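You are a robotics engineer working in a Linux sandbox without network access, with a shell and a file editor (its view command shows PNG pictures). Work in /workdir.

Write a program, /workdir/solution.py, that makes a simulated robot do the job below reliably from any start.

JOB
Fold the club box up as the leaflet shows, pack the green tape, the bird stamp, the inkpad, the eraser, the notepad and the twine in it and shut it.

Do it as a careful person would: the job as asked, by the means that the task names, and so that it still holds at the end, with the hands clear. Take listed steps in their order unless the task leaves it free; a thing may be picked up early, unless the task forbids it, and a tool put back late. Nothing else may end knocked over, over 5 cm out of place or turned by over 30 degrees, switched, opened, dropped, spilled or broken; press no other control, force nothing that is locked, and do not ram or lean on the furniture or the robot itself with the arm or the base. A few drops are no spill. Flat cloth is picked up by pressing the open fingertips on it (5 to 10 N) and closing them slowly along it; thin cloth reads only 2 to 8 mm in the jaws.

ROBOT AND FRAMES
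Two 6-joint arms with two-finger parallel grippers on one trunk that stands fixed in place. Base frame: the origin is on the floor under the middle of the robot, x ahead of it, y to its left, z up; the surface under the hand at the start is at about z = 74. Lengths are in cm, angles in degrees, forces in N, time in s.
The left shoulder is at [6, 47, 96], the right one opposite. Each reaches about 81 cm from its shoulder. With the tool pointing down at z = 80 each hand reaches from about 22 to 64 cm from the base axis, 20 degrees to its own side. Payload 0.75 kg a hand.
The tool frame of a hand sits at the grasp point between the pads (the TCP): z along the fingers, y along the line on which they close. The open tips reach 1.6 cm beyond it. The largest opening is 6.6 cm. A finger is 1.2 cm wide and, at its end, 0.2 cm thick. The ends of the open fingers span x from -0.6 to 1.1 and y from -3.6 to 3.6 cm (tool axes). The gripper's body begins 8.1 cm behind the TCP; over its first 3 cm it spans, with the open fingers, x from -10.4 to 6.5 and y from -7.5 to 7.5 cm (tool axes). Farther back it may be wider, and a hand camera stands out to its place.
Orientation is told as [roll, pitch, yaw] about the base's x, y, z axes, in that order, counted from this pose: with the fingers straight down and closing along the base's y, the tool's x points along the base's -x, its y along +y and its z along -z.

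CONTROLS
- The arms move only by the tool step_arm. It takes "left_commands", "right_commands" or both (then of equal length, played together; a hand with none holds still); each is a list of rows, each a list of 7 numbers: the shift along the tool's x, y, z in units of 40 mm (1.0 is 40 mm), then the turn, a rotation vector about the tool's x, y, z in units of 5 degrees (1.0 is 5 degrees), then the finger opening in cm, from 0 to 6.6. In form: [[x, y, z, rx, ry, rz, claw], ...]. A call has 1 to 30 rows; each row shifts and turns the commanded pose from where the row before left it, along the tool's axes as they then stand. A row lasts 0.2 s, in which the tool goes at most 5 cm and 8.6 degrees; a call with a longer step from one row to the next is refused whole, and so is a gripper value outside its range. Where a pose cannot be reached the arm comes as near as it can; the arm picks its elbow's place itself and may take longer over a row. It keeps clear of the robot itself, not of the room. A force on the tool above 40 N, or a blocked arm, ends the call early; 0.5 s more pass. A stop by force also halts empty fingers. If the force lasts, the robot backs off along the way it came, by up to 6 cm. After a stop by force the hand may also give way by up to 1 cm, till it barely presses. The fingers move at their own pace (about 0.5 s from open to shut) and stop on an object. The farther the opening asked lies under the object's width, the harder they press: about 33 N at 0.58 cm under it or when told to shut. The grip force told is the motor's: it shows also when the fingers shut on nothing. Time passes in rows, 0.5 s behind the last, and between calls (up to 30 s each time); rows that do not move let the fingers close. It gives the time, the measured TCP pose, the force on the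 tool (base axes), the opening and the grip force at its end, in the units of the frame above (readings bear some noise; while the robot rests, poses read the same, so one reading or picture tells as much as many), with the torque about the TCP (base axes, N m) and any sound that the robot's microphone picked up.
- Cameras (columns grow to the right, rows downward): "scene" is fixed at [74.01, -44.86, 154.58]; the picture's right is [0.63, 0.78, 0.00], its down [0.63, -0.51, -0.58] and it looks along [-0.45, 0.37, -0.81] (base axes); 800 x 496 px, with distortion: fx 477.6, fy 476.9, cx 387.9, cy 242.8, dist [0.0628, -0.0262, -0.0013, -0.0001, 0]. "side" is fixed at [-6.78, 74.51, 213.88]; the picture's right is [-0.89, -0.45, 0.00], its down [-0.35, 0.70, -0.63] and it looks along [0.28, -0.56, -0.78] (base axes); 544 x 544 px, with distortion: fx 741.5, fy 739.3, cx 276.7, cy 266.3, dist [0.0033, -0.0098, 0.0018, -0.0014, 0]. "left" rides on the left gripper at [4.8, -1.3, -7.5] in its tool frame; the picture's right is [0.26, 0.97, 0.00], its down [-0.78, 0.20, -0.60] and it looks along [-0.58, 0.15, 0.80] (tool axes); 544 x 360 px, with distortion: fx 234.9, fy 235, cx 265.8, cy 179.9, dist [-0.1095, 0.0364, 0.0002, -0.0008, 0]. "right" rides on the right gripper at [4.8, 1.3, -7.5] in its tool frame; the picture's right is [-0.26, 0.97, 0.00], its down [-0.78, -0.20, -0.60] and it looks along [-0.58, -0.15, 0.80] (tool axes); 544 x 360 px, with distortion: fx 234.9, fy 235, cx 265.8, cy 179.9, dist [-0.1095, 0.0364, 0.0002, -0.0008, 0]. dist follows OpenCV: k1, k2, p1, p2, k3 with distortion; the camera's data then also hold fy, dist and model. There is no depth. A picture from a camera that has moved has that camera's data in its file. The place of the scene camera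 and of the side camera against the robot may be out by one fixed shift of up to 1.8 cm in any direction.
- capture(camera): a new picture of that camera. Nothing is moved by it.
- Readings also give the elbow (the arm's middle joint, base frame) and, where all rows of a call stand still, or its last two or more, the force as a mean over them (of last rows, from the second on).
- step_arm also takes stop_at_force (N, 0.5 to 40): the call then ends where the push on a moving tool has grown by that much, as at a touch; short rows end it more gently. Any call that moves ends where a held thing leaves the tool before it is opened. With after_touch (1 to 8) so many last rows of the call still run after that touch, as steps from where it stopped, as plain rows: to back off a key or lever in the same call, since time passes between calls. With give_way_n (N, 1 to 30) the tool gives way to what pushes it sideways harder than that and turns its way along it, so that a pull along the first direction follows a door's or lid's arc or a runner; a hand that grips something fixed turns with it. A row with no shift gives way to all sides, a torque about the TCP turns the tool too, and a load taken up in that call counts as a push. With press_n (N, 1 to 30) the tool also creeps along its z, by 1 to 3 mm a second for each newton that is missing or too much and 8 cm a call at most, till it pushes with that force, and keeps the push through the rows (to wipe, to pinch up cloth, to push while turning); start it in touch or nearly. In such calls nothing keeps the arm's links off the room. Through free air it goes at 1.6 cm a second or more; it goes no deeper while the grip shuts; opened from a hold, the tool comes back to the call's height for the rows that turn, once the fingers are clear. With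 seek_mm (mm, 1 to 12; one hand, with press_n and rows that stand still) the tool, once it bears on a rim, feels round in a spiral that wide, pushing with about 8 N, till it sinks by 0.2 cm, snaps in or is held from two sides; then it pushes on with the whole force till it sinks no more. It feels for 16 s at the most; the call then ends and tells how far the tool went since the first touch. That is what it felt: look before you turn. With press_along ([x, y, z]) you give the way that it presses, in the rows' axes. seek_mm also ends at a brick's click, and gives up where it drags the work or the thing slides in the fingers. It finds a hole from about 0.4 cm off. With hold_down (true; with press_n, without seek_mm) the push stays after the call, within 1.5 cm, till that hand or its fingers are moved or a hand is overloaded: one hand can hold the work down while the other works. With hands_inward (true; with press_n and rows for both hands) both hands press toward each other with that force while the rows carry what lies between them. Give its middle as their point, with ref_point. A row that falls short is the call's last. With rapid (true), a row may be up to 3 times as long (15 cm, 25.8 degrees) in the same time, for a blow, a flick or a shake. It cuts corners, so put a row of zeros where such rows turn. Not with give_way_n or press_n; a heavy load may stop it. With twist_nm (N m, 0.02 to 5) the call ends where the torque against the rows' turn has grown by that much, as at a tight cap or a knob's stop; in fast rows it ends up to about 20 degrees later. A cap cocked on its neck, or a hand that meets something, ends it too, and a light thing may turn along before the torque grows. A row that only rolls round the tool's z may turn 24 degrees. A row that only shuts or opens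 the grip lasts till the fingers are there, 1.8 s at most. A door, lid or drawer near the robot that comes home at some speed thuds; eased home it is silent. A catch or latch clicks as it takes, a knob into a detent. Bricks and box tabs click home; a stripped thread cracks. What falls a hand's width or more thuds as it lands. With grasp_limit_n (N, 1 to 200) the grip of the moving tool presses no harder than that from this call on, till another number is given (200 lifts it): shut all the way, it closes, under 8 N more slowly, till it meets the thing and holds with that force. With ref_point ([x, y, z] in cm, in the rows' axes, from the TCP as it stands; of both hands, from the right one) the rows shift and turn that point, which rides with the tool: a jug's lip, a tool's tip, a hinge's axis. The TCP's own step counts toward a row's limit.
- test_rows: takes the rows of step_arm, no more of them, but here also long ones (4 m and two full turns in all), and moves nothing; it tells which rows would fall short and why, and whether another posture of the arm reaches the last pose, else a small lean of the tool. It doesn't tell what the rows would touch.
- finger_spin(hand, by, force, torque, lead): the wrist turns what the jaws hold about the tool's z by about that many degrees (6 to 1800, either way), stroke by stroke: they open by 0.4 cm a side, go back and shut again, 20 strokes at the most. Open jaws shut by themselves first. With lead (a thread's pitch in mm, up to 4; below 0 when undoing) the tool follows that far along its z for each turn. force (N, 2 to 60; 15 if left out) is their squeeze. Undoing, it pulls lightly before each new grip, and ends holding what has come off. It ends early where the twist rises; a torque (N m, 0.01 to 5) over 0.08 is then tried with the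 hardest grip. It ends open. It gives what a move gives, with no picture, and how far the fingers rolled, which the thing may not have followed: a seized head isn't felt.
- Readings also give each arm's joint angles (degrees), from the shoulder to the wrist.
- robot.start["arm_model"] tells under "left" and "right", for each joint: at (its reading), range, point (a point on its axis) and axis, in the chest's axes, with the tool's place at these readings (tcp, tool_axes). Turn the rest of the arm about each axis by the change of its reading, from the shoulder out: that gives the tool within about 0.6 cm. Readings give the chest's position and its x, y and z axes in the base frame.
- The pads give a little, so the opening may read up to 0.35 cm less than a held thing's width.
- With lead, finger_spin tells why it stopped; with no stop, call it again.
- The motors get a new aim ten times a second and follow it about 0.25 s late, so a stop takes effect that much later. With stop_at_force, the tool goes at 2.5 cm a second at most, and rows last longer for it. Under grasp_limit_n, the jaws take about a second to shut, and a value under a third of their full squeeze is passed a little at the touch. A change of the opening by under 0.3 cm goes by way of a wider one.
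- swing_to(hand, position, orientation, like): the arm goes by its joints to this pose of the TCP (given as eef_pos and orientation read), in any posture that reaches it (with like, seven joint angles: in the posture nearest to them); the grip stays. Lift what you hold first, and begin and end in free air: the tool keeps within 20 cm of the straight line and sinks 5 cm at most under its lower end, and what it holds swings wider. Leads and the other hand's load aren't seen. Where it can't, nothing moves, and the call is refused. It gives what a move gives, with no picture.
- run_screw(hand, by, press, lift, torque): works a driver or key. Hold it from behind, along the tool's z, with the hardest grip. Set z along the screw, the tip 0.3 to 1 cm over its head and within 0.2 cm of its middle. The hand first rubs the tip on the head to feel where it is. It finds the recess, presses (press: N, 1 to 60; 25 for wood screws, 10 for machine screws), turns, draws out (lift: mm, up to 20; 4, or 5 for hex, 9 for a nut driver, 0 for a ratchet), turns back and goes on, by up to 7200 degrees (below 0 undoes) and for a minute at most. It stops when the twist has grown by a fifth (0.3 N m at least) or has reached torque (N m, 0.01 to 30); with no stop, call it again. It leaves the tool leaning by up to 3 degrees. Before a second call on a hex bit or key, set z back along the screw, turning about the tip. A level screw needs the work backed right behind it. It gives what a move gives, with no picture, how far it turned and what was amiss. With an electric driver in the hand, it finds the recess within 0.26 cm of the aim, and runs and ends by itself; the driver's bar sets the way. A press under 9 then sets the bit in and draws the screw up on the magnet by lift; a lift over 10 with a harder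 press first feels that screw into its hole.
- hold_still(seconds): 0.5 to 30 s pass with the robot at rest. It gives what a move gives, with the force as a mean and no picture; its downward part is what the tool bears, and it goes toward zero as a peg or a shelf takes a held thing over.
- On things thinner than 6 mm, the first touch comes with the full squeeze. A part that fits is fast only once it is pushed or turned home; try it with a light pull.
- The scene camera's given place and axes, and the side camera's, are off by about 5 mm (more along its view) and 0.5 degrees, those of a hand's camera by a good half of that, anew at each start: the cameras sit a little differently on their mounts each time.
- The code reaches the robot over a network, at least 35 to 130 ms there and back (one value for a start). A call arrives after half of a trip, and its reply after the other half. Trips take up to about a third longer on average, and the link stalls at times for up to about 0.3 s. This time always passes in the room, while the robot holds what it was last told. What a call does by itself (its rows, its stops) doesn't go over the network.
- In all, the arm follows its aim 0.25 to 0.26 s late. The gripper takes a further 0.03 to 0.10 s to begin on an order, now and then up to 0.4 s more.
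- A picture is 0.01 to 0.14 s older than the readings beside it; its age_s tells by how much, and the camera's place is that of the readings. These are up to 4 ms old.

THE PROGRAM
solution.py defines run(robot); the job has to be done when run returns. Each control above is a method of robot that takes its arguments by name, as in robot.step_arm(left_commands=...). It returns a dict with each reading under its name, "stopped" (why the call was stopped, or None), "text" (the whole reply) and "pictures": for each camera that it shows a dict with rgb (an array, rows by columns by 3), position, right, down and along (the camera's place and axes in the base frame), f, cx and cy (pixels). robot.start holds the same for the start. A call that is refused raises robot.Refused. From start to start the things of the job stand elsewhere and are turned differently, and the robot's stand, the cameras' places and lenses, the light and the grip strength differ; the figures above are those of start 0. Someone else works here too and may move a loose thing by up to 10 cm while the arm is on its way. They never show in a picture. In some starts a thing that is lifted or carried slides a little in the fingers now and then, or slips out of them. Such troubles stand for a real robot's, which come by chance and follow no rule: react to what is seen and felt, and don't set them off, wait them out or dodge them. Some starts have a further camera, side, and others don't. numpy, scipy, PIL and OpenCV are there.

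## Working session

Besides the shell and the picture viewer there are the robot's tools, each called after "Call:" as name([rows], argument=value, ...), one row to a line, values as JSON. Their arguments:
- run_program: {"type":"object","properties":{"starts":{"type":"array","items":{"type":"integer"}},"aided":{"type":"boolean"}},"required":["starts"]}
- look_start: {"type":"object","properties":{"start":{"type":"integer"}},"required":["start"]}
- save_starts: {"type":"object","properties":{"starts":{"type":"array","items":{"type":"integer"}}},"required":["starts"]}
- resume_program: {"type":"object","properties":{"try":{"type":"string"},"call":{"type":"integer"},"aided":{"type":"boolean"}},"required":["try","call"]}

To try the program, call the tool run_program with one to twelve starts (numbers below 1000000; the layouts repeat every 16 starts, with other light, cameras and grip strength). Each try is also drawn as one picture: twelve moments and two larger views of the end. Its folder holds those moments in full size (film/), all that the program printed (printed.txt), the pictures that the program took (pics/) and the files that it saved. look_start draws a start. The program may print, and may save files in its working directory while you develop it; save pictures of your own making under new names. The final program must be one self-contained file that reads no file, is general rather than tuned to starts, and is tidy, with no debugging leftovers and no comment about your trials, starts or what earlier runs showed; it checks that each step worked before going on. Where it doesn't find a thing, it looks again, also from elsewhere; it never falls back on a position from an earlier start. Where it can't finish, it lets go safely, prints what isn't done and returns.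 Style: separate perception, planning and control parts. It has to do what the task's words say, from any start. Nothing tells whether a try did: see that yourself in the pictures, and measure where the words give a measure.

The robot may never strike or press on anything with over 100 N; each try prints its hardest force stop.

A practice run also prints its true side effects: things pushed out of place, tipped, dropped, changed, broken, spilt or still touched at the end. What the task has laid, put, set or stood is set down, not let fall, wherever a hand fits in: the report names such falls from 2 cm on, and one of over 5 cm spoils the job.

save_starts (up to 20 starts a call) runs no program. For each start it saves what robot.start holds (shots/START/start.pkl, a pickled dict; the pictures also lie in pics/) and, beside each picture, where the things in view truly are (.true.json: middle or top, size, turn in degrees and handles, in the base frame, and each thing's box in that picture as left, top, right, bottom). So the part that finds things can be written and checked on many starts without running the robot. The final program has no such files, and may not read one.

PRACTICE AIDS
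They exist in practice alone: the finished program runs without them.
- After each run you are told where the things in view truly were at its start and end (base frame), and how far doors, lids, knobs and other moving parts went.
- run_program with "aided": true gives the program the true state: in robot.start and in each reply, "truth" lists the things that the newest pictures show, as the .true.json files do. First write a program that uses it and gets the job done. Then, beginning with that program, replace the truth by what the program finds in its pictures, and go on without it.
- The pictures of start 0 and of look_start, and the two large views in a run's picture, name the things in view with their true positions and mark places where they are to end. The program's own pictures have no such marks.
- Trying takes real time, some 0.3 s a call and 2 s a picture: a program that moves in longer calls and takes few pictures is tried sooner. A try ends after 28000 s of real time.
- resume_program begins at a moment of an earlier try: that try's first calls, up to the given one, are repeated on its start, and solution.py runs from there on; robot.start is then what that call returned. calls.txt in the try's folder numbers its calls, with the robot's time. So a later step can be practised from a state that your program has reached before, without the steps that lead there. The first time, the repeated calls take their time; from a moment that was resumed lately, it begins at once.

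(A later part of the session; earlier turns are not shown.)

Call:
run_program(starts=[320,322,323,324,325,326,328,329,330,333,334,335], aided=false)

```text
start 320: the program ran to its end; ended at 1278 s after 837 calls; force stops 0; side effects: none; picture: runs/059_start320/film.png
truly, at the start (base frame, cm): club box middle [39.0, -12.1, 74.1], turned -84.0 degrees; green tape middle [31.0, 9.5, 74.9], turned -33.0 degrees; club box inside top [39.2, -12.0, 74.3], turned -84.0 degrees; bird stamp middle [36.7, -41.3, 75.0], turned 105.0 degrees; inkpad middle [48.3, -32.4, 74.9], turned 150.0 degrees; eraser middle [43.7, 7.7, 74.8], turned 138.0 degrees; notepad middle [51.2, 19.7, 74.8], turned -13.0 degrees; twine middle [48.1, -43.7, 75.0], turned -168.0 degrees; club box left side middle [37.8, -0.7, 74.1], turned to 0.0 degrees (shut 90.0, open 0.0); club box left front ear middle [29.7, -1.6, 74.1], turned to -0.0 degrees (shut 90.0, open 0.0); club box left back ear middle [45.6, 0.1, 74.1], turned to 0.0 degrees (shut 90.0, open 0.0); club box right front ear middle [32.1, -24.2, 74.1], turned to -0.0 degrees (shut 90.0, open 0.0); club box right side middle [40.2, -23.4, 74.1], turned to 0.0 degrees (shut 90.0, open 0.0); club box front wall middle [31.1, -12.9, 74.1], turned to -0.0 degrees (shut 90.0, open 0.0); club box wall top middle [28.5, -13.2, 74.1], turned to -0.0 degrees (shut 90.0, open 0.0); club box back wall middle [46.9, -11.2, 74.1], turned to -0.0 degrees (shut 90.0, open 0.0)
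truly, at the end (base frame, cm): club box inside top [35.6, -1.5, 74.3], turned -91.0 degrees; purple bead middle [34.9, 31.3, 76.1], turned -90.0 degrees; club box left side middle [35.6, 7.6, 76.4], turned to 89.7 degrees (shut 90.0, open 0.0); club box left lid wing middle [36.1, 7.1, 76.9], turned to 94.2 degrees (shut 90.0, open 0.0); gold spacer middle [39.9, 31.3, 75.7], turned -90.0 degrees; club box left front ear middle [30.2, 4.9, 76.4], turned to 89.6 degrees (shut 90.0, open 0.0); end ball middle [34.9, 36.0, 76.0], turned -90.0 degrees; dotted bead middle [44.9, 31.3, 76.2], turned -90.0 degrees; pink bead middle [39.9, 36.0, 76.1], turned -90.0 degrees; bead board middle [39.9, 36.0, 74.9], turned -90.0 degrees; club box wall top middle [30.1, -1.4, 78.6], turned to 92.6 degrees (shut 90.0, open 0.0); club box lid middle [36.1, -1.5, 78.5], turned to 93.9 degrees (shut 90.0, open 0.0); gold spacer middle [34.9, 40.7, 75.7], turned -90.0 degrees; club box lid flap middle [30.9, -1.4, 76.6], turned to 85.6 degrees (shut 90.0, open 0.0); club box inner wall middle [30.5, -1.4, 76.4], turned to 86.5 degrees (shut 90.0, open 0.0); club box front wall middle [29.7, -1.4, 76.4], turned to 89.4 degrees (shut 90.0, open 0.0)
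truly, parts that move: club box left side turns from 90 (shut) to 0 (open) degrees: 0 at the start, 0 to 150.3 on the way, 89.7 at the end; club box left front ear turns from 90 (shut) to 0 (open) degrees: -0 at the start, -43.2 to 149.2 on the way, 89.6 at the end; club box left back ear turns from 90 (shut) to 0 (open) degrees: 0 at the start, -43.1 to 148.1 on the way, 89.4 at the end; club box right front ear turns from 90 (shut) to 0 (open) degrees: -0 at the start, -27.9 to 148.4 on the way, 89.6 at the end; club box right side turns from 90 (shut) to 0 (open) degrees: 0 at the start, 0 to 146.7 on the way, 89.6 at the end; club box front wall turns from 90 (shut) to 0 (open) degrees: -0 at the start, -0.5 to 90.8 on the way, 89.4 at the end; club box wall top turns from 90 (shut) to 0 (open) degrees: -0 at the start, -0 to 98.7 on the way, 92.6 at the end; club box back wall turns from 90 (shut) to 0 (open) degrees: -0 at the start, -2 to 86.7 on the way, 86.5 at the end
the green tape was missed
the flap did not go in
The box is folded, packed and shut.

start 322: the program ran to its end; ended at 1183 s after 766 calls; force stops 0; side effects: none; picture: runs/059_start322/film.png
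truly, at the start (base frame, cm): club box middle [36.7, -8.5, 74.1], turned -104.0 degrees; green tape middle [36.2, 25.2, 74.9], turned -126.0 degrees; club box inside top [36.9, -8.6, 74.3], turned -104.0 degrees; bird stamp middle [63.0, -23.0, 75.0], turned -40.0 degrees; inkpad middle [41.0, -43.4, 74.9], turned -116.0 degrees; eraser middle [43.9, 12.5, 74.8], turned 114.0 degrees; notepad middle [31.8, 16.0, 74.8], turned 148.0 degrees; twine middle [27.1, -26.2, 75.0], turned 97.0 degrees; club box left front ear middle [31.4, 4.5, 74.1], turned to -0.0 degrees (shut 90.0, open 0.0); club box right lid wing middle [49.4, -22.2, 74.1], turned to 0.0 degrees (shut 90.0, open 0.0); club box left side middle [39.4, 2.6, 74.1], turned to 0.0 degrees (shut 90.0, open 0.0); club box right back ear middle [41.7, -21.5, 74.1], turned to 0.0 degrees (shut 90.0, open 0.0); club box left back ear middle [47.0, 0.7, 74.1], turned to 0.0 degrees (shut 90.0, open 0.0); club box front wall middle [29.0, -6.7, 74.1], turned to -0.0 degrees (shut 90.0, open 0.0); club box right side middle [34.0, -19.6, 74.1], turned to 0.0 degrees (shut 90.0, open 0.0); club box wall top middle [26.5, -6.1, 74.1], turned to -0.0 degrees (shut 90.0, open 0.0)
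truly, at the end (base frame, cm): club box middle [34.9, -2.5, 74.1], turned -93.0 degrees; purple bead middle [34.9, 31.3, 76.1], turned -90.0 degrees; gold spacer middle [39.9, 31.3, 75.7], turned -90.0 degrees; club box left side middle [35.3, 6.7, 76.4], turned to 89.8 degrees (shut 90.0, open 0.0); club box left lid wing middle [35.8, 6.2, 76.8], turned to 88.6 degrees (shut 90.0, open 0.0); end ball middle [34.9, 36.0, 76.0], turned -90.0 degrees; club box left front ear middle [29.9, 4.1, 76.4], turned to 89.6 degrees (shut 90.0, open 0.0); dotted bead middle [44.9, 31.3, 76.2], turned -90.0 degrees; pink bead middle [39.9, 36.0, 76.1], turned -90.0 degrees; bead board middle [39.9, 36.0, 74.9], turned -90.0 degrees; gold spacer middle [34.9, 40.7, 75.7], turned -90.0 degrees; club box right side middle [34.4, -11.6, 76.4], turned to 89.8 degrees (shut 90.0, open 0.0); club box wall top middle [29.5, -2.2, 78.7], turned to 87.1 degrees (shut 90.0, open 0.0); club box lid middle [35.6, -2.5, 78.5], turned to 94.8 degrees (shut 90.0, open 0.0); club box inner wall middle [29.9, -2.2, 76.5], turned to 92.0 degrees (shut 90.0, open 0.0); club box lid flap middle [30.4, -2.2, 76.5], turned to 84.8 degrees (shut 90.0, open 0.0)
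truly, parts that move: club box left front ear turns from 90 (shut) to 0 (open) degrees: -0 at the start, -34.4 to 149.3 on the way, 89.6 at the end; club box right lid wing turns from 90 (shut) to 0 (open) degrees: 0 at the start, -0.1 to 154.1 on the way, 89.2 at the end; club box left side turns from 90 (shut) to 0 (open) degrees: 0 at the start, 0 to 148.2 on the way, 89.8 at the end; club box right back ear turns from 90 (shut) to 0 (open) degrees: 0 at the start, -36.4 to 148.6 on the way, 86.5 at the end; club box left back ear turns from 90 (shut) to 0 (open) degrees: 0 at the start, -34.3 to 148.1 on the way, 85.3 at the end; club box front wall turns from 90 (shut) to 0 (open) degrees: -0 at the start, -1.7 to 90.8 on the way, 89.3 at the end; club box right side turns from 90 (shut) to 0 (open) degrees: 0 at the start, 0 to 148.7 on the way, 89.8 at the end; club box wall top turns from 90 (shut) to 0 (open) degrees: -0 at the start, -0 to 98.7 on the way, 87.1 at the end
the double wall did not close
The box is folded, packed and shut.

start 323: the program ran to its end; ended at 1371 s after 920 calls; force stops 0; side effects: none; picture: runs/059_start323/film.png
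truly, at the start (base frame, cm): club box middle [44.7, -16.8, 74.1], turned -119.0 degrees; green tape middle [41.9, 14.7, 74.9], turned -13.0 degrees; club box inside top [44.8, -16.8, 74.3], turned -119.0 degrees; bird stamp middle [31.2, -34.5, 75.0], turned 81.0 degrees; inkpad middle [53.2, -45.5, 74.9], turned -59.0 degrees; eraser middle [59.7, 6.8, 74.8], turned 67.0 degrees; notepad middle [41.5, 6.4, 74.8], turned 36.0 degrees; twine middle [29.4, -39.8, 75.0], turned -89.0 degrees; club box left front ear middle [43.2, -2.8, 74.1], turned to -0.0 degrees (shut 90.0, open 0.0); club box inner wall middle [33.3, -10.3, 74.1], turned to -0.0 degrees (shut 90.0, open 0.0); club box right side middle [39.1, -26.7, 74.1], turned to 0.0 degrees (shut 90.0, open 0.0); club box wall top middle [35.5, -11.6, 74.1], turned to -0.0 degrees (shut 90.0, open 0.0); club box front wall middle [37.8, -12.9, 74.1], turned to -0.0 degrees (shut 90.0, open 0.0); club box right front ear middle [32.0, -22.7, 74.1], turned to -0.0 degrees (shut 90.0, open 0.0); club box right back ear middle [46.0, -30.5, 74.1], turned to 0.0 degrees (shut 90.0, open 0.0); purple bead middle [39.9, 21.3, 76.1], turned -90.0 degrees
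truly, at the end (base frame, cm): club box middle [35.8, -1.9, 74.1], turned -92.0 degrees; purple bead middle [39.9, 21.3, 76.1], turned -90.0 degrees; end ball middle [39.9, 26.0, 76.0], turned -90.0 degrees; gold spacer middle [44.9, 21.3, 75.7], turned -90.0 degrees; gold spacer middle [39.9, 30.7, 75.7], turned -90.0 degrees; pink bead middle [44.9, 26.0, 76.1], turned -90.0 degrees; club box left side middle [36.2, 7.3, 76.4], turned to 89.6 degrees (shut 90.0, open 0.0); club box left lid wing middle [36.7, 6.9, 76.8], turned to 87.7 degrees (shut 90.0, open 0.0); bead board middle [44.9, 26.0, 74.9], turned -90.0 degrees; green bead middle [44.9, 30.7, 76.1], turned -90.0 degrees; club box left front ear middle [30.7, 4.6, 76.4], turned to 89.6 degrees (shut 90.0, open 0.0); dotted bead middle [49.9, 21.3, 76.2], turned -90.0 degrees; yellow bead middle [49.9, 30.7, 76.1], turned -90.0 degrees; club box wall top middle [30.5, -1.7, 78.7], turned to 89.3 degrees (shut 90.0, open 0.0); club box lid middle [36.5, -1.9, 78.4], turned to 95.0 degrees (shut 90.0, open 0.0); club box right side middle [35.5, -11.1, 76.4], turned to 89.6 degrees (shut 90.0, open 0.0)
truly, parts that move: club box left front ear turns from 90 (shut) to 0 (open) degrees: -0 at the start, -29.7 to 148.1 on the way, 89.6 at the end; club box inner wall turns from 90 (shut) to 0 (open) degrees: -0 at the start, -0.1 to 108 on the way, 89.8 at the end; club box right side turns from 90 (shut) to 0 (open) degrees: 0 at the start, 0 to 149.7 on the way, 89.6 at the end; club box wall top turns from 90 (shut) to 0 (open) degrees: -0 at the start, -0.1 to 98.6 on the way, 89.3 at the end; club box front wall turns from 90 (shut) to 0 (open) degrees: -0 at the start, -1.1 to 91 on the way, 89.3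 at the end; club box right front ear turns from 90 (shut) to 0 (open) degrees: -0 at the start, -40.9 to 149.2 on the way, 89.6 at the end; club box right back ear turns from 90 (shut) to 0 (open) degrees: 0 at the start, -40.8 to 149.7 on the way, 85.8 at the end; club box back wall turns from 90 (shut) to 0 (open) degrees: -0 at the start, -1.7 to 49.7 on the way, 41.2 at the end
The box is folded, packed and shut.

start 324: the program ran to its end; ended at 1288 s after 826 calls; force stops 0; side effects: none; picture: runs/059_start324/film.png
truly, at the start (base frame, cm): club box middle [29.5, -12.4, 74.1], turned -99.0 degrees; green tape middle [29.9, 8.8, 74.9], turned 119.0 degrees; club box inside top [29.6, -12.4, 74.3], turned -99.0 degrees; bird stamp middle [29.4, -32.3, 75.0], turned 82.0 degrees; inkpad middle [52.6, -30.8, 74.9], turned -128.0 degrees; eraser middle [40.7, 10.2, 74.8], turned 9.0 degrees; notepad middle [22.9, 12.9, 74.8], turned -98.0 degrees; twine middle [38.2, -41.2, 75.0], turned 23.0 degrees; club box left side middle [31.3, -1.1, 74.1], turned to 0.0 degrees (shut 90.0, open 0.0); club box left front ear middle [23.2, 0.2, 74.1], turned to -0.0 degrees (shut 90.0, open 0.0); club box left back ear middle [39.0, -2.4, 74.1], turned to 0.0 degrees (shut 90.0, open 0.0); club box right back ear middle [35.4, -24.9, 74.1], turned to 0.0 degrees (shut 90.0, open 0.0); club box front wall middle [21.6, -11.1, 74.1], turned to -0.0 degrees (shut 90.0, open 0.0); club box wall top middle [19.1, -10.7, 74.1], turned to -0.0 degrees (shut 90.0, open 0.0); club box right side middle [27.6, -23.7, 74.1], turned to 0.0 degrees (shut 90.0, open 0.0); club box right lid wing middle [43.2, -25.1, 74.1], turned to 0.0 degrees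 (shut 90.0, open 0.0)
truly, at the end (base frame, cm): purple bead middle [29.9, 31.3, 76.1], turned -90.0 degrees; gold spacer middle [34.9, 31.3, 75.7], turned -90.0 degrees; club box left side middle [35.8, 8.1, 76.4], turned to 89.8 degrees (shut 90.0, open 0.0); club box left lid wing middle [36.3, 7.7, 76.7], turned to 88.1 degrees (shut 90.0, open 0.0); dotted bead middle [39.9, 31.3, 76.2], turned -90.0 degrees; club box left front ear middle [30.3, 5.7, 76.4], turned to 89.6 degrees (shut 90.0, open 0.0); end ball middle [29.9, 36.0, 76.0], turned -90.0 degrees; pink bead middle [34.9, 36.0, 76.1], turned -90.0 degrees; bead board middle [34.9, 36.0, 74.9], turned -90.0 degrees; club box left back ear middle [40.9, 5.1, 76.4], turned to 89.4 degrees (shut 90.0, open 0.0); club box wall top middle [29.7, -0.5, 78.7], turned to 89.7 degrees (shut 90.0, open 0.0); club box lid middle [35.7, -1.1, 78.4], turned to 95.7 degrees (shut 90.0, open 0.0); club box inner wall middle [30.1, -0.6, 76.4], turned to 89.4 degrees (shut 90.0, open 0.0); club box front wall middle [29.4, -0.5, 76.4], turned to 89.3 degrees (shut 90.0, open 0.0); club box right side middle [34.2, -10.1, 76.4], turned to 89.8 degrees (shut 90.0, open 0.0); club box back wall middle [40.8, -1.5, 76.4], turned to 87.4 degrees (shut 90.0, open 0.0)
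truly, parts that move: club box left side turns from 90 (shut) to 0 (open) degrees: 0 at the start, 0 to 146.5 on the way, 89.8 at the end; club box left front ear turns from 90 (shut) to 0 (open) degrees: -0 at the start, -27.9 to 149.7 on the way, 89.6 at the end; club box left back ear turns from 90 (shut) to 0 (open) degrees: 0 at the start, -27.9 to 149.4 on the way, 89.4 at the end; club box right back ear turns from 90 (shut) to 0 (open) degrees: 0 at the start, -30.2 to 147.7 on the way, 85.4 at the end; club box front wall turns from 90 (shut) to 0 (open) degrees: -0 at the start, -3 to 91.1 on the way, 89.3 at the end; club box wall top turns from 90 (shut) to 0 (open) degrees: -0 at the start, -0 to 98.2 on the way, 89.7 at the end; club box right side turns from 90 (shut) to 0 (open) degrees: 0 at the start, 0 to 147.2 on the way, 89.8 at the end; club box right lid wing turns from 90 (shut) to 0 (open) degrees: 0 at the start, -0.1 to 149.9 on the way, 87.7 at the end
the double wall did not close
the lid did not come down
The box is folded, packed and shut.

start 325: the program ran to its end; ended at 1286 s after 881 calls; force stops 0; side effects: none; picture: runs/059_start325/film.png
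truly, at the start (base frame, cm): club box middle [34.8, -8.9, 74.1], turned -97.0 degrees; green tape middle [51.4, 9.8, 74.9], turned 176.0 degrees; club box inside top [34.9, -8.9, 74.3], turned -97.0 degrees; bird stamp middle [48.2, -32.4, 75.0], turned -174.0 degrees; inkpad middle [33.7, -33.4, 74.9], turned -136.0 degrees; eraser middle [32.4, 21.2, 74.8], turned -60.0 degrees; notepad middle [61.3, 8.1, 74.8], turned -108.0 degrees; twine middle [30.8, -27.5, 75.0], turned -108.0 degrees; club box right back ear middle [41.2, -21.2, 74.1], turned to 0.0 degrees (shut 90.0, open 0.0); club box right lid wing middle [49.0, -21.0, 74.1], turned to 0.0 degrees (shut 90.0, open 0.0); club box left side middle [36.1, 2.4, 74.1], turned to 0.0 degrees (shut 90.0, open 0.0); club box left front ear middle [28.0, 3.4, 74.1], turned to -0.0 degrees (shut 90.0, open 0.0); club box right side middle [33.4, -20.3, 74.1], turned to 0.0 degrees (shut 90.0, open 0.0); club box left back ear middle [43.9, 1.5, 74.1], turned to 0.0 degrees (shut 90.0, open 0.0); club box front wall middle [26.9, -8.0, 74.1], turned to -0.0 degrees (shut 90.0, open 0.0); club box wall top middle [24.3, -7.7, 74.1], turned to -0.0 degrees (shut 90.0, open 0.0)
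truly, at the end (base frame, cm): club box middle [35.7, -1.4, 74.1], turned -93.0 degrees; purple bead middle [34.9, 31.3, 76.1], turned -90.0 degrees; club box left side middle [36.2, 7.7, 76.4], turned to 89.8 degrees (shut 90.0, open 0.0); club box left lid wing middle [36.7, 7.3, 76.8], turned to 87.8 degrees (shut 90.0, open 0.0); gold spacer middle [39.9, 31.3, 75.7], turned -90.0 degrees; club box left front ear middle [30.7, 5.2, 76.4], turned to 89.6 degrees (shut 90.0, open 0.0); end ball middle [34.9, 36.0, 76.0], turned -90.0 degrees; dotted bead middle [44.9, 31.3, 76.2], turned -90.0 degrees; pink bead middle [39.9, 36.0, 76.1], turned -90.0 degrees; club box left back ear middle [41.4, 4.9, 76.4], turned to 89.4 degrees (shut 90.0, open 0.0); bead board middle [39.9, 36.0, 74.9], turned -90.0 degrees; club box wall top middle [30.3, -1.1, 78.7], turned to 89.0 degrees (shut 90.0, open 0.0); gold spacer middle [34.9, 40.7, 75.7], turned -90.0 degrees; club box lid middle [36.4, -1.5, 78.5], turned to 94.7 degrees (shut 90.0, open 0.0); club box lid flap middle [31.2, -1.1, 76.5], turned to 84.8 degrees (shut 90.0, open 0.0); club box inner wall middle [30.7, -1.1, 76.5], turned to 90.1 degrees (shut 90.0, open 0.0)
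truly, parts that move: club box right back ear turns from 90 (shut) to 0 (open) degrees: 0 at the start, -29.4 to 149.4 on the way, 86.1 at the end; club box right lid wing turns from 90 (shut) to 0 (open) degrees: 0 at the start, -0.1 to 150 on the way, 87.6 at the end; club box left side turns from 90 (shut) to 0 (open) degrees: 0 at the start, 0 to 147.8 on the way, 89.8 at the end; club box left front ear turns from 90 (shut) to 0 (open) degrees: -0 at the start, -32.7 to 149.7 on the way, 89.6 at the end; club box right side turns from 90 (shut) to 0 (open) degrees: 0 at the start, 0 to 147 on the way, 89.8 at the end; club box left back ear turns from 90 (shut) to 0 (open) degrees: 0 at the start, -32.6 to 147.1 on the way, 89.4 at the end; club box front wall turns from 90 (shut) to 0 (open) degrees: -0 at the start, -2.7 to 90.7 on the way, 89.3 at the end; club box wall top turns from 90 (shut) to 0 (open) degrees: -0 at the start, -0 to 98.6 on the way, 89 at the end
the double wall did not close
the notepad cannot be reached
the notepad cannot be reached
The box is folded, packed and shut.

start 326: the program ran to its end; ended at 1321 s after 858 calls; force stops 0; side effects: none; picture: runs/059_start326/film.png
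truly, at the start (base frame, cm): club box middle [33.8, -8.8, 74.1], turned -100.0 degrees; green tape middle [31.6, 19.2, 74.9], turned -65.0 degrees; club box inside top [34.0, -8.8, 74.3], turned -100.0 degrees; bird stamp middle [35.7, -38.3, 75.0], turned 153.0 degrees; inkpad middle [32.4, -29.3, 74.9], turned 20.0 degrees; eraser middle [26.4, 11.6, 74.8], turned -26.0 degrees; notepad middle [41.0, 9.9, 74.8], turned 164.0 degrees; twine middle [46.5, -35.0, 75.0], turned 104.0 degrees; club box left front ear middle [27.7, 3.8, 74.1], turned to -0.0 degrees (shut 90.0, open 0.0); club box left side middle [35.8, 2.4, 74.1], turned to 0.0 degrees (shut 90.0, open 0.0); club box right back ear middle [39.5, -21.4, 74.1], turned to 0.0 degrees (shut 90.0, open 0.0); club box right lid wing middle [47.3, -21.7, 74.1], turned to 0.0 degrees (shut 90.0, open 0.0); club box right side middle [31.8, -20.1, 74.1], turned to 0.0 degrees (shut 90.0, open 0.0); club box front wall middle [26.0, -7.4, 74.1], turned to -0.0 degrees (shut 90.0, open 0.0); club box wall top middle [23.4, -7.0, 74.1], turned to -0.0 degrees (shut 90.0, open 0.0); club box inner wall middle [20.9, -6.5, 74.1], turned to -0.0 degrees (shut 90.0, open 0.0)
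truly, at the end (base frame, cm): club box middle [35.3, -1.1, 74.1], turned -92.0 degrees; club box left side middle [35.6, 8.0, 76.4], turned to 89.8 degrees (shut 90.0, open 0.0); club box left lid wing middle [36.1, 7.6, 76.9], turned to 88.1 degrees (shut 90.0, open 0.0); dotted bead middle [39.9, 31.3, 76.2], turned -90.0 degrees; club box left front ear middle [30.1, 5.3, 76.4], turned to 89.6 degrees (shut 90.0, open 0.0); bead board middle [34.9, 36.0, 74.9], turned -90.0 degrees; club box left back ear middle [40.8, 5.3, 76.4], turned to 89.4 degrees (shut 90.0, open 0.0); club box wall top middle [29.9, -1.0, 78.7], turned to 89.7 degrees (shut 90.0, open 0.0); club box lid middle [36.0, -1.2, 78.5], turned to 94.3 degrees (shut 90.0, open 0.0); club box lid flap middle [30.8, -1.0, 76.5], turned to 85.2 degrees (shut 90.0, open 0.0); club box inner wall middle [30.3, -1.0, 76.4], turned to 89.4 degrees (shut 90.0, open 0.0); club box front wall middle [29.6, -1.0, 76.4], turned to 89.3 degrees (shut 90.0, open 0.0); club box right side middle [35.0, -10.3, 76.4], turned to 89.8 degrees (shut 90.0, open 0.0); club box right lid wing middle [35.5, -9.9, 76.9], turned to 87.8 degrees (shut 90.0, open 0.0); club box back wall middle [41.0, -1.3, 76.4], turned to 87.3 degrees (shut 90.0, open 0.0); blue ribbon spool middle [70.9, 21.5, 75.4], turned 90.0 degrees
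truly, parts that move: club box left front ear turns from 90 (shut) to 0 (open) degrees: -0 at the start, -31.3 to 149 on the way, 89.6 at the end; club box left side turns from 90 (shut) to 0 (open) degrees: 0 at the start, 0 to 147.4 on the way, 89.8 at the end; club box right back ear turns from 90 (shut) to 0 (open) degrees: 0 at the start, -27.9 to 149.2 on the way, 87.1 at the end; club box right lid wing turns from 90 (shut) to 0 (open) degrees: 0 at the start, -0.1 to 150.8 on the way, 87.8 at the end; club box right side turns from 90 (shut) to 0 (open) degrees: 0 at the start, 0 to 146.3 on the way, 89.8 at the end; club box front wall turns from 90 (shut) to 0 (open) degrees: -0 at the start, -2 to 91 on the way, 89.3 at the end; club box wall top turns from 90 (shut) to 0 (open) degrees: -0 at the start, -0 to 98.1 on the way, 89.7 at the end; club box inner wall turns from 90 (shut) to 0 (open) degrees: -0 at the start, -0 to 108.6 on the way, 89.4 at the end
the double wall did not close
the left hand cannot reach [44.9  2.2 74.8]
left hand out of reach, approached as far as the arm can
The box is folded, packed and shut.

start 328: the program ran to its end; ended at 1223 s after 831 calls; force stops 0; side effects: none; picture: runs/059_start328/film.png
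truly, at the start (base frame, cm): club box middle [30.3, -8.1, 74.1], turned -113.0 degrees; green tape middle [32.2, 14.7, 74.9], turned 78.0 degrees; club box inside top [30.5, -8.1, 74.3], turned -113.0 degrees; bird stamp middle [51.4, -30.9, 75.0], turned -29.0 degrees; inkpad middle [41.9, -32.1, 74.9], turned 135.0 degrees; eraser middle [56.0, 7.7, 74.8], turned 61.0 degrees; notepad middle [34.7, 21.4, 74.8], turned -169.0 degrees; twine middle [28.9, -33.6, 75.0], turned -124.0 degrees; club box right lid wing middle [40.7, -23.7, 74.1], turned to 0.0 degrees (shut 90.0, open 0.0); club box right back ear middle [33.1, -21.6, 74.1], turned to 0.0 degrees (shut 90.0, open 0.0); club box left front ear middle [27.2, 5.6, 74.1], turned to -0.0 degrees (shut 90.0, open 0.0); club box lid flap middle [50.8, -16.8, 74.1], turned to 0.0 degrees (shut 90.0, open 0.0); club box left side middle [34.8, 2.4, 74.1], turned to 0.0 degrees (shut 90.0, open 0.0); club box front wall middle [23.0, -5.0, 74.1], turned to -0.0 degrees (shut 90.0, open 0.0); club box lid middle [44.4, -14.1, 74.1], turned to -0.0 degrees (shut 90.0, open 0.0); club box wall top middle [20.6, -4.0, 74.1], turned to -0.0 degrees (shut 90.0, open 0.0)
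truly, at the end (base frame, cm): club box middle [35.8, -2.1, 74.1], turned -95.0 degrees; purple bead middle [29.9, 31.3, 76.1], turned -90.0 degrees; gold spacer middle [34.9, 31.3, 75.7], turned -90.0 degrees; dotted bead middle [39.9, 31.3, 76.2], turned -90.0 degrees; club box left side middle [36.5, 7.0, 76.4], turned to 89.9 degrees (shut 90.0, open 0.0); club box left lid wing middle [37.0, 6.5, 76.8], turned to 88.7 degrees (shut 90.0, open 0.0); club box left front ear middle [30.9, 4.6, 76.4], turned to 89.6 degrees (shut 90.0, open 0.0); end ball middle [29.9, 36.0, 76.0], turned -90.0 degrees; pink bead middle [34.9, 36.0, 76.1], turned -90.0 degrees; bead board middle [34.9, 36.0, 74.9], turned -90.0 degrees; club box wall top middle [30.4, -1.7, 78.7], turned to 87.8 degrees (shut 90.0, open 0.0); green bead middle [34.9, 40.7, 76.1], turned -90.0 degrees; gold spacer middle [29.9, 40.7, 75.7], turned -90.0 degrees; club box lid middle [36.5, -2.2, 78.4], turned to 95.5 degrees (shut 90.0, open 0.0); club box right side middle [35.1, -11.2, 76.4], turned to 91.2 degrees (shut 90.0, open 0.0); club box inner wall middle [30.8, -1.8, 76.5], turned to 91.3 degrees (shut 90.0, open 0.0)
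truly, parts that move: club box right lid wing turns from 90 (shut) to 0 (open) degrees: 0 at the start, -0.1 to 151.3 on the way, 87.9 at the end; club box right back ear turns from 90 (shut) to 0 (open) degrees: 0 at the start, -24.8 to 148 on the way, 87.5 at the end; club box left front ear turns from 90 (shut) to 0 (open) degrees: -0 at the start, -27.9 to 148.6 on the way, 89.6 at the end; club box lid flap turns from 90 (shut) to 0 (open) degrees: 0 at the start, 0 to 118 on the way, 84 at the end; club box left side turns from 90 (shut) to 0 (open) degrees: 0 at the start, 0 to 146.5 on the way, 89.9 at the end; club box front wall turns from 90 (shut) to 0 (open) degrees: -0 at the start, -2.8 to 90.9 on the way, 89.3 at the end; club box lid turns from 90 (shut) to 0 (open) degrees: -0 at the start, -0.4 to 95.5 on the way, 95.5 at the end; club box wall top turns from 90 (shut) to 0 (open) degrees: -0 at the start, -0 to 98.7 on the way, 87.8 at the end
The box is folded, packed and shut.

start 329: the program ran to its end; ended at 1192 s after 766 calls; force stops 0; side effects: none; picture: runs/059_start329/film.png
truly, at the start (base frame, cm): club box middle [29.3, -9.8, 74.1], turned -104.0 degrees; green tape middle [37.7, 23.4, 74.9], turned -121.0 degrees; club box inside top [29.5, -9.9, 74.3], turned -104.0 degrees; bird stamp middle [36.2, -33.6, 75.0], turned -143.0 degrees; inkpad middle [30.1, -40.5, 74.9], turned -171.0 degrees; eraser middle [57.2, -1.6, 74.8], turned 100.0 degrees; notepad middle [34.7, 15.6, 74.8], turned 38.0 degrees; twine middle [29.6, -28.4, 75.0], turned -135.0 degrees; club box left side middle [32.2, 1.2, 74.1], turned to 0.0 degrees (shut 90.0, open 0.0); club box right lid wing middle [41.8, -23.7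, 74.1], turned to 0.0 degrees (shut 90.0, open 0.0); club box left back ear middle [39.8, -0.8, 74.1], turned to 0.0 degrees (shut 90.0, open 0.0); club box left front ear middle [24.3, 3.2, 74.1], turned to -0.0 degrees (shut 90.0, open 0.0); club box right back ear middle [34.1, -22.8, 74.1], turned to 0.0 degrees (shut 90.0, open 0.0); club box left lid wing middle [47.0, -3.7, 74.1], turned to 0.0 degrees (shut 90.0, open 0.0); club box back wall middle [37.0, -11.8, 74.1], turned to -0.0 degrees (shut 90.0, open 0.0); club box front wall middle [21.6, -7.9, 74.1], turned to -0.0 degrees (shut 90.0, open 0.0)
truly, at the end (base frame, cm): club box middle [35.2, -1.1, 74.1], turned -93.0 degrees; club box inside top [35.4, -1.1, 74.3], turned -93.0 degrees; purple bead middle [29.9, 31.3, 76.1], turned -90.0 degrees; gold spacer middle [34.9, 31.3, 75.7], turned -90.0 degrees; club box left side middle [35.6, 8.1, 76.4], turned to 89.8 degrees (shut 90.0, open 0.0); club box left lid wing middle [36.1, 7.6, 76.8], turned to 88.8 degrees (shut 90.0, open 0.0); dotted bead middle [39.9, 31.3, 76.2], turned -90.0 degrees; club box left front ear middle [30.2, 5.5, 76.4], turned to 89.6 degrees (shut 90.0, open 0.0); end ball middle [29.9, 36.0, 76.0], turned -90.0 degrees; bead board middle [34.9, 36.0, 74.9], turned -90.0 degrees; club box left back ear middle [40.9, 5.3, 76.4], turned to 89.4 degrees (shut 90.0, open 0.0); club box wall top middle [29.8, -0.8, 78.7], turned to 88.0 degrees (shut 90.0, open 0.0); club box lid middle [35.9, -1.1, 78.5], turned to 94.8 degrees (shut 90.0, open 0.0); club box lid flap middle [30.7, -0.8, 76.4], turned to 84.8 degrees (shut 90.0, open 0.0); club box inner wall middle [30.2, -0.8, 76.5], turned to 91.1 degrees (shut 90.0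, open 0.0); club box front wall middle [29.5, -0.8, 76.4], turned to 89.3 degrees (shut 90.0, open 0.0)
truly, parts that move: club box left side turns from 90 (shut) to 0 (open) degrees: 0 at the start, 0 to 148 on the way, 89.8 at the end; club box right lid wing turns from 90 (shut) to 0 (open) degrees: 0 at the start, -0.1 to 150.8 on the way, 87.9 at the end; club box left back ear turns from 90 (shut) to 0 (open) degrees: 0 at the start, -33.6 to 145.8 on the way, 89.4 at the end; club box left front ear turns from 90 (shut) to 0 (open) degrees: -0 at the start, -33.7 to 148.8 on the way, 89.6 at the end; club box right back ear turns from 90 (shut) to 0 (open) degrees: 0 at the start, -32.2 to 148.4 on the way, 85.2 at the end; club box left lid wing turns from 90 (shut) to 0 (open) degrees: 0 at the start, 0 to 153.8 on the way, 88.8 at the end; club box back wall turns from 90 (shut) to 0 (open) degrees: -0 at the start, -1.1 to 89.1 on the way, 89.1 at the end; club box front wall turns from 90 (shut) to 0 (open) degrees: -0 at the start, -1.6 to 90.7 on the way, 89.3 at the end
The box is folded, packed and shut.

start 330: the program ran to its end; ended at 303 s after 227 calls; force stops 0; side effects: none; picture: runs/059_start330/film.png
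truly, at the start (base frame, cm): club box middle [44.5, -6.2, 74.1], turned 130.0 degrees; green tape middle [40.5, 20.7, 74.9], turned 104.0 degrees; club box inside top [44.4, -6.3, 74.3], turned 130.0 degrees; bird stamp middle [45.3, -25.8, 75.0], turned -17.0 degrees; inkpad middle [57.2, -20.9, 74.9], turned 136.0 degrees; eraser middle [24.7, 9.4, 74.8], turned -52.0 degrees; notepad middle [34.1, 11.4, 74.8], turned 57.0 degrees; twine middle [55.6, -28.8, 75.0], turned 7.0 degrees; club box lid middle [32.8, -16.0, 74.1], turned to -0.0 degrees (shut 90.0, open 0.0); club box lid flap middle [27.4, -20.4, 74.1], turned to 0.0 degrees (shut 90.0, open 0.0); club box right side middle [37.2, 2.6, 74.1], turned to 0.0 degrees (shut 90.0, open 0.0); club box right back ear middle [31.2, -2.5, 74.1], turned to 0.0 degrees (shut 90.0, open 0.0); club box back wall middle [38.4, -11.3, 74.1], turned to -0.0 degrees (shut 90.0, open 0.0); club box left lid wing middle [39.2, -24.1, 74.1], turned to 0.0 degrees (shut 90.0, open 0.0); club box right lid wing middle [26.0, -8.2, 74.1], turned to 0.0 degrees (shut 90.0, open 0.0); club box right front ear middle [43.5, 7.8, 74.1], turned to -0.0 degrees (shut 90.0, open 0.0)
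truly, at the end (base frame, cm): club box middle [38.0, -5.4, 74.2], turned -90.0 degrees; green tape middle [40.5, 20.7, 74.9], turned 104.0 degrees; club box inside top [38.2, -5.4, 74.3], turned -90.0 degrees; bird stamp middle [42.2, -37.0, 75.0], turned 16.0 degrees; inkpad middle [56.1, -32.5, 74.9], turned 106.0 degrees; eraser middle [27.6, 27.7, 74.8], turned -22.0 degrees; notepad middle [27.7, 17.3, 74.8], turned -34.0 degrees; twine middle [48.5, -32.8, 75.0], turned 5.0 degrees; purple bead middle [34.9, 31.3, 76.1], turned -90.0 degrees; gold spacer middle [39.9, 31.3, 75.7], turned -90.0 degrees; club box left front ear middle [29.8, 6.0, 74.2], turned to 0.0 degrees (shut 90.0, open 0.0); dotted bead middle [44.9, 31.3, 76.2], turned -90.0 degrees; club box left side middle [38.0, 6.1, 74.2], turned to 0.2 degrees (shut 90.0, open 0.0); club box right front ear middle [29.8, -16.8, 74.2], turned to 0.2 degrees (shut 90.0, open 0.0); club box right side middle [38.0, -16.8, 74.2], turned to 0.3 degrees (shut 90.0, open 0.0); bead board middle [39.9, 36.0, 74.9], turned -90.0 degrees
truly, parts that move: club box lid turns from 90 (shut) to 0 (open) degrees: -0 at the start, -0 to 0.1 on the way, 0 at the end; club box lid flap turns from 90 (shut) to 0 (open) degrees: 0 at the start, -0.1 to 0.2 on the way, 0.2 at the end; club box right side turns from 90 (shut) to 0 (open) degrees: 0 at the start, -0.1 to 0.3 on the way, 0.3 at the end; club box right back ear turns from 90 (shut) to 0 (open) degrees: 0 at the start, 0 to 0.3 on the way, 0.3 at the end; club box back wall turns from 90 (shut) to 0 (open) degrees: -0 at the start, -0 to 0.1 on the way, -0 at the end; club box left lid wing turns from 90 (shut) to 0 (open) degrees: 0 at the start, 0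 to 0.2 on the way, 0.2 at the end; club box right lid wing turns from 90 (shut) to 0 (open) degrees: 0 at the start, -0.1 to 0.1 on the way, 0 at the end; club box right front ear turns from 90 (shut) to 0 (open) degrees: -0 at the start, -0 to 0.2 on the way, 0.2 at the end
the twine was missed
Stopped laying the blank out the box could not be slid to where it is folded

start 333: the program ran to its end; ended at 1306 s after 842 calls; force stops 0; side effects: none; picture: runs/059_start333/film.png
truly, at the start (base frame, cm): club box middle [34.6, -20.7, 74.1], turned -98.0 degrees; green tape middle [35.8, 11.4, 74.9], turned 67.0 degrees; club box inside top [34.8, -20.7, 74.3], turned -98.0 degrees; bird stamp middle [30.3, -48.1, 75.0], turned 76.0 degrees; inkpad middle [34.9, -41.4, 74.9], turned 95.0 degrees; eraser middle [54.3, -4.2, 74.8], turned 29.0 degrees; notepad middle [33.5, 1.6, 74.8], turned 66.0 degrees; twine middle [54.5, -41.4, 75.0], turned 139.0 degrees; club box left front ear middle [28.2, -8.2, 74.1], turned to -0.0 degrees (shut 90.0, open 0.0); club box left side middle [36.3, -9.4, 74.1], turned to 0.0 degrees (shut 90.0, open 0.0); club box front wall middle [26.8, -19.5, 74.1], turned to -0.0 degrees (shut 90.0, open 0.0); club box wall top middle [24.2, -19.1, 74.1], turned to -0.0 degrees (shut 90.0, open 0.0); club box inner wall middle [21.7, -18.7, 74.1], turned to -0.0 degrees (shut 90.0, open 0.0); club box left back ear middle [44.1, -10.6, 74.1], turned to 0.0 degrees (shut 90.0, open 0.0); club box back wall middle [42.4, -21.8, 74.1], turned to -0.0 degrees (shut 90.0, open 0.0); purple bead middle [29.9, 21.3, 76.1], turned -90.0 degrees
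truly, at the end (base frame, cm): club box middle [35.5, -1.5, 74.1], turned -93.0 degrees; purple bead middle [29.9, 21.3, 76.1], turned -90.0 degrees; gold spacer middle [34.9, 21.3, 75.7], turned -90.0 degrees; pink bead middle [34.9, 26.0, 76.1], turned -90.0 degrees; dotted bead middle [39.9, 21.3, 76.2], turned -90.0 degrees; bead board middle [34.9, 26.0, 74.9], turned -90.0 degrees; yellow bead middle [39.9, 30.7, 76.1], turned -90.0 degrees; club box left side middle [36.0, 7.6, 76.4], turned to 89.8 degrees (shut 90.0, open 0.0); club box left lid wing middle [36.5, 7.2, 76.7], turned to 87.6 degrees (shut 90.0, open 0.0); club box left front ear middle [30.5, 5.1, 76.4], turned to 89.6 degrees (shut 90.0, open 0.0); club box left back ear middle [41.2, 4.8, 76.4], turned to 89.4 degrees (shut 90.0, open 0.0); club box wall top middle [30.2, -1.2, 78.6], turned to 91.2 degrees (shut 90.0, open 0.0); club box lid middle [36.2, -1.6, 78.4], turned to 95.7 degrees (shut 90.0, open 0.0); club box inner wall middle [30.6, -1.3, 76.4], turned to 87.9 degrees (shut 90.0, open 0.0); club box front wall middle [29.8, -1.2, 76.4], turned to 89.4 degrees (shut 90.0, open 0.0); club box right side middle [35.0, -10.7, 76.4], turned to 89.8 degrees (shut 90.0, open 0.0)
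truly, parts that move: club box left front ear turns from 90 (shut) to 0 (open) degrees: -0 at the start, -27.9 to 148.7 on the way, 89.6 at the end; club box left side turns from 90 (shut) to 0 (open) degrees: 0 at the start, 0 to 146.7 on the way, 89.8 at the end; club box front wall turns from 90 (shut) to 0 (open) degrees: -0 at the start, -0.8 to 90.9 on the way, 89.4 at the end; club box wall top turns from 90 (shut) to 0 (open) degrees: -0 at the start, -0 to 98.6 on the way, 91.2 at the end; club box inner wall turns from 90 (shut) to 0 (open) degrees: -0 at the start, -0 to 107.8 on the way, 87.9 at the end; club box left back ear turns from 90 (shut) to 0 (open) degrees: 0 at the start, -27.9 to 147.8 on the way, 89.4 at the end; club box back wall turns from 90 (shut) to 0 (open) degrees: -0 at the start, -2.4 to 74.6 on the way, 48.4 at the end; club box right side turns from 90 (shut) to 0 (open) degrees: 0 at the start, 0 to 148.7 on the way, 89.8 at the end
the double wall did not close
the lid did not come down
The box is folded, packed and shut.

start 334: the program ran to its end; ended at 1191 s after 744 calls; force stops 0; side effects: none; picture: runs/059_start334/film.png
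truly, at the start (base frame, cm): club box middle [36.7, -11.8, 74.1], turned -90.0 degrees; green tape middle [52.3, 8.0, 74.9], turned -169.0 degrees; club box inside top [36.8, -11.8, 74.3], turned -90.0 degrees; bird stamp middle [28.2, -38.6, 75.0], turned -63.0 degrees; inkpad middle [28.0, -31.6, 74.9], turned 152.0 degrees; eraser middle [39.3, 8.6, 74.8], turned 16.0 degrees; notepad middle [29.5, 6.4, 74.8], turned -126.0 degrees; twine middle [47.7, -39.8, 75.0], turned -46.0 degrees; club box left side middle [36.7, -0.4, 74.1], turned to 0.0 degrees (shut 90.0, open 0.0); club box left front ear middle [28.5, -0.4, 74.1], turned to -0.0 degrees (shut 90.0, open 0.0); club box left back ear middle [44.5, -0.4, 74.1], turned to 0.0 degrees (shut 90.0, open 0.0); club box front wall middle [28.7, -11.8, 74.1], turned to -0.0 degrees (shut 90.0, open 0.0); club box wall top middle [26.1, -11.8, 74.1], turned to -0.0 degrees (shut 90.0, open 0.0); club box back wall middle [44.6, -11.8, 74.1], turned to -0.0 degrees (shut 90.0, open 0.0); club box inner wall middle [23.6, -11.8, 74.1], turned to -0.0 degrees (shut 90.0, open 0.0); club box left lid wing middle [52.2, -1.5, 74.1], turned to 0.0 degrees (shut 90.0, open 0.0)
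truly, at the end (base frame, cm): club box middle [35.1, -1.8, 74.1], turned -91.0 degrees; purple bead middle [29.9, 26.3, 76.1], turned -90.0 degrees; gold spacer middle [34.9, 26.3, 75.7], turned -90.0 degrees; dotted bead middle [39.9, 26.3, 76.2], turned -90.0 degrees; end ball middle [29.9, 31.0, 76.0], turned -90.0 degrees; pink bead middle [34.9, 31.0, 76.1], turned -90.0 degrees; club box left side middle [35.2, 7.4, 76.4], turned to 89.4 degrees (shut 90.0, open 0.0); club box left lid wing middle [35.7, 7.0, 76.9], turned to 87.6 degrees (shut 90.0, open 0.0); bead board middle [34.9, 31.0, 74.9], turned -90.0 degrees; club box left front ear middle [29.8, 4.6, 76.4], turned to 89.6 degrees (shut 90.0, open 0.0); green bead middle [34.9, 35.7, 76.1], turned -90.0 degrees; gold spacer middle [29.9, 35.7, 75.7], turned -90.0 degrees; yellow bead middle [39.9, 35.7, 76.1], turned -90.0 degrees; club box wall top middle [29.7, -1.7, 78.7], turned to 88.4 degrees (shut 90.0, open 0.0); club box lid middle [35.8, -1.8, 78.5], turned to 94.2 degrees (shut 90.0, open 0.0); club box right side middle [34.9, -11.0, 76.4], turned to 89.4 degrees (shut 90.0, open 0.0)
truly, parts that move: club box left side turns from 90 (shut) to 0 (open) degrees: 0 at the start, 0 to 147.5 on the way, 89.4 at the end; club box left front ear turns from 90 (shut) to 0 (open) degrees: -0 at the start, -31.3 to 148.6 on the way, 89.6 at the end; club box left back ear turns from 90 (shut) to 0 (open) degrees: 0 at the start, -31.3 to 147.6 on the way, 85.1 at the end; club box front wall turns from 90 (shut) to 0 (open) degrees: -0 at the start, -0.8 to 90.7 on the way, 89.3 at the end; club box wall top turns from 90 (shut) to 0 (open) degrees: -0 at the start, -0 to 98.7 on the way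, 88.4 at the end; club box back wall turns from 90 (shut) to 0 (open) degrees: -0 at the start, -1 to 49.6 on the way, 42.4 at the end; club box inner wall turns from 90 (shut) to 0 (open) degrees: -0 at the start, -0 to 108.3 on the way, 90.7 at the end; club box left lid wing turns from 90 (shut) to 0 (open) degrees: 0 at the start, 0 to 153 on the way, 87.6 at the end
the green tape was missed
The box is folded, packed and shut.

start 335: the program ran to its end; ended at 1162 s after 766 calls; force stops 0; side effects: none; picture: runs/059_start335/film.png
truly, at the start (base frame, cm): club box middle [39.6, -6.5, 74.1], turned -72.0 degrees; green tape middle [31.3, 13.5, 74.9], turned 78.0 degrees; club box inside top [39.7, -6.4, 74.3], turned -72.0 degrees; bird stamp middle [47.2, -26.2, 75.0], turned -94.0 degrees; inkpad middle [38.6, -30.4, 74.9], turned 84.0 degrees; eraser middle [54.4, 15.6, 74.8], turned -67.0 degrees; notepad middle [44.3, 12.9, 74.8], turned -163.0 degrees; twine middle [31.6, -35.8, 75.0], turned -52.0 degrees; club box left side middle [36.1, 4.4, 74.1], turned to 0.0 degrees (shut 90.0, open 0.0); club box left front ear middle [28.3, 1.9, 74.1], turned to -0.0 degrees (shut 90.0, open 0.0); club box left back ear middle [43.6, 6.8, 74.1], turned to 0.0 degrees (shut 90.0, open 0.0); club box right front ear middle [35.3, -19.8, 74.1], turned to -0.0 degrees (shut 90.0, open 0.0); club box right side middle [43.1, -17.3, 74.1], turned to 0.0 degrees (shut 90.0, open 0.0); club box front wall middle [32.0, -8.9, 74.1], turned to -0.0 degrees (shut 90.0, open 0.0); club box left lid wing middle [51.2, 8.2, 74.1], turned to 0.0 degrees (shut 90.0, open 0.0); club box back wall middle [47.1, -4.0, 74.1], turned to -0.0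 degrees (shut 90.0, open 0.0)
truly, at the end (base frame, cm): club box middle [34.5, -1.4, 74.1], turned -93.0 degrees; club box inside top [34.7, -1.4, 74.3], turned -93.0 degrees; purple bead middle [34.9, 31.3, 76.1], turned -90.0 degrees; club box left side middle [35.1, 7.7, 76.4], turned to 89.8 degrees (shut 90.0, open 0.0); club box left lid wing middle [35.5, 7.2, 76.8], turned to 90.8 degrees (shut 90.0, open 0.0); gold spacer middle [39.9, 31.3, 75.7], turned -90.0 degrees; club box left front ear middle [29.6, 5.2, 76.4], turned to 89.6 degrees (shut 90.0, open 0.0); end ball middle [34.9, 36.0, 76.0], turned -90.0 degrees; dotted bead middle [44.9, 31.3, 76.2], turned -90.0 degrees; pink bead middle [39.9, 36.0, 76.1], turned -90.0 degrees; bead board middle [39.9, 36.0, 74.9], turned -90.0 degrees; club box wall top middle [29.2, -1.1, 78.7], turned to 90.4 degrees (shut 90.0, open 0.0); club box lid middle [35.2, -1.4, 78.4], turned to 94.9 degrees (shut 90.0, open 0.0); club box lid flap middle [30.0, -1.1, 76.4], turned to 84.6 degrees (shut 90.0, open 0.0); club box inner wall middle [29.6, -1.1, 76.4], turned to 88.7 degrees (shut 90.0, open 0.0); club box right side middle [34.0, -10.5, 76.4], turned to 89.8 degrees (shut 90.0, open 0.0)
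truly, parts that move: club box left side turns from 90 (shut) to 0 (open) degrees: 0 at the start, 0 to 149.4 on the way, 89.8 at the end; club box left front ear turns from 90 (shut) to 0 (open) degrees: -0 at the start, -39.4 to 149 on the way, 89.6 at the end; club box left back ear turns from 90 (shut) to 0 (open) degrees: 0 at the start, -39.4 to 148.5 on the way, 89.4 at the end; club box right front ear turns from 90 (shut) to 0 (open) degrees: -0 at the start, -34.6 to 148.7 on the way, 89.6 at the end; club box right side turns from 90 (shut) to 0 (open) degrees: 0 at the start, 0 to 148.2 on the way, 89.8 at the end; club box front wall turns from 90 (shut) to 0 (open) degrees: -0 at the start, -3.5 to 90.6 on the way, 89.3 at the end; club box left lid wing turns from 90 (shut) to 0 (open) degrees: 0 at the start, 0 to 156.3 on the way, 90.8 at the end; club box back wall turns from 90 (shut) to 0 (open) degrees: -0 at the start, -2.1 to 87.2 on the way, 87.2 at the end
the left hand cannot reach [44.7  2.2 75. ]
The box is folded, packed and shut.
```

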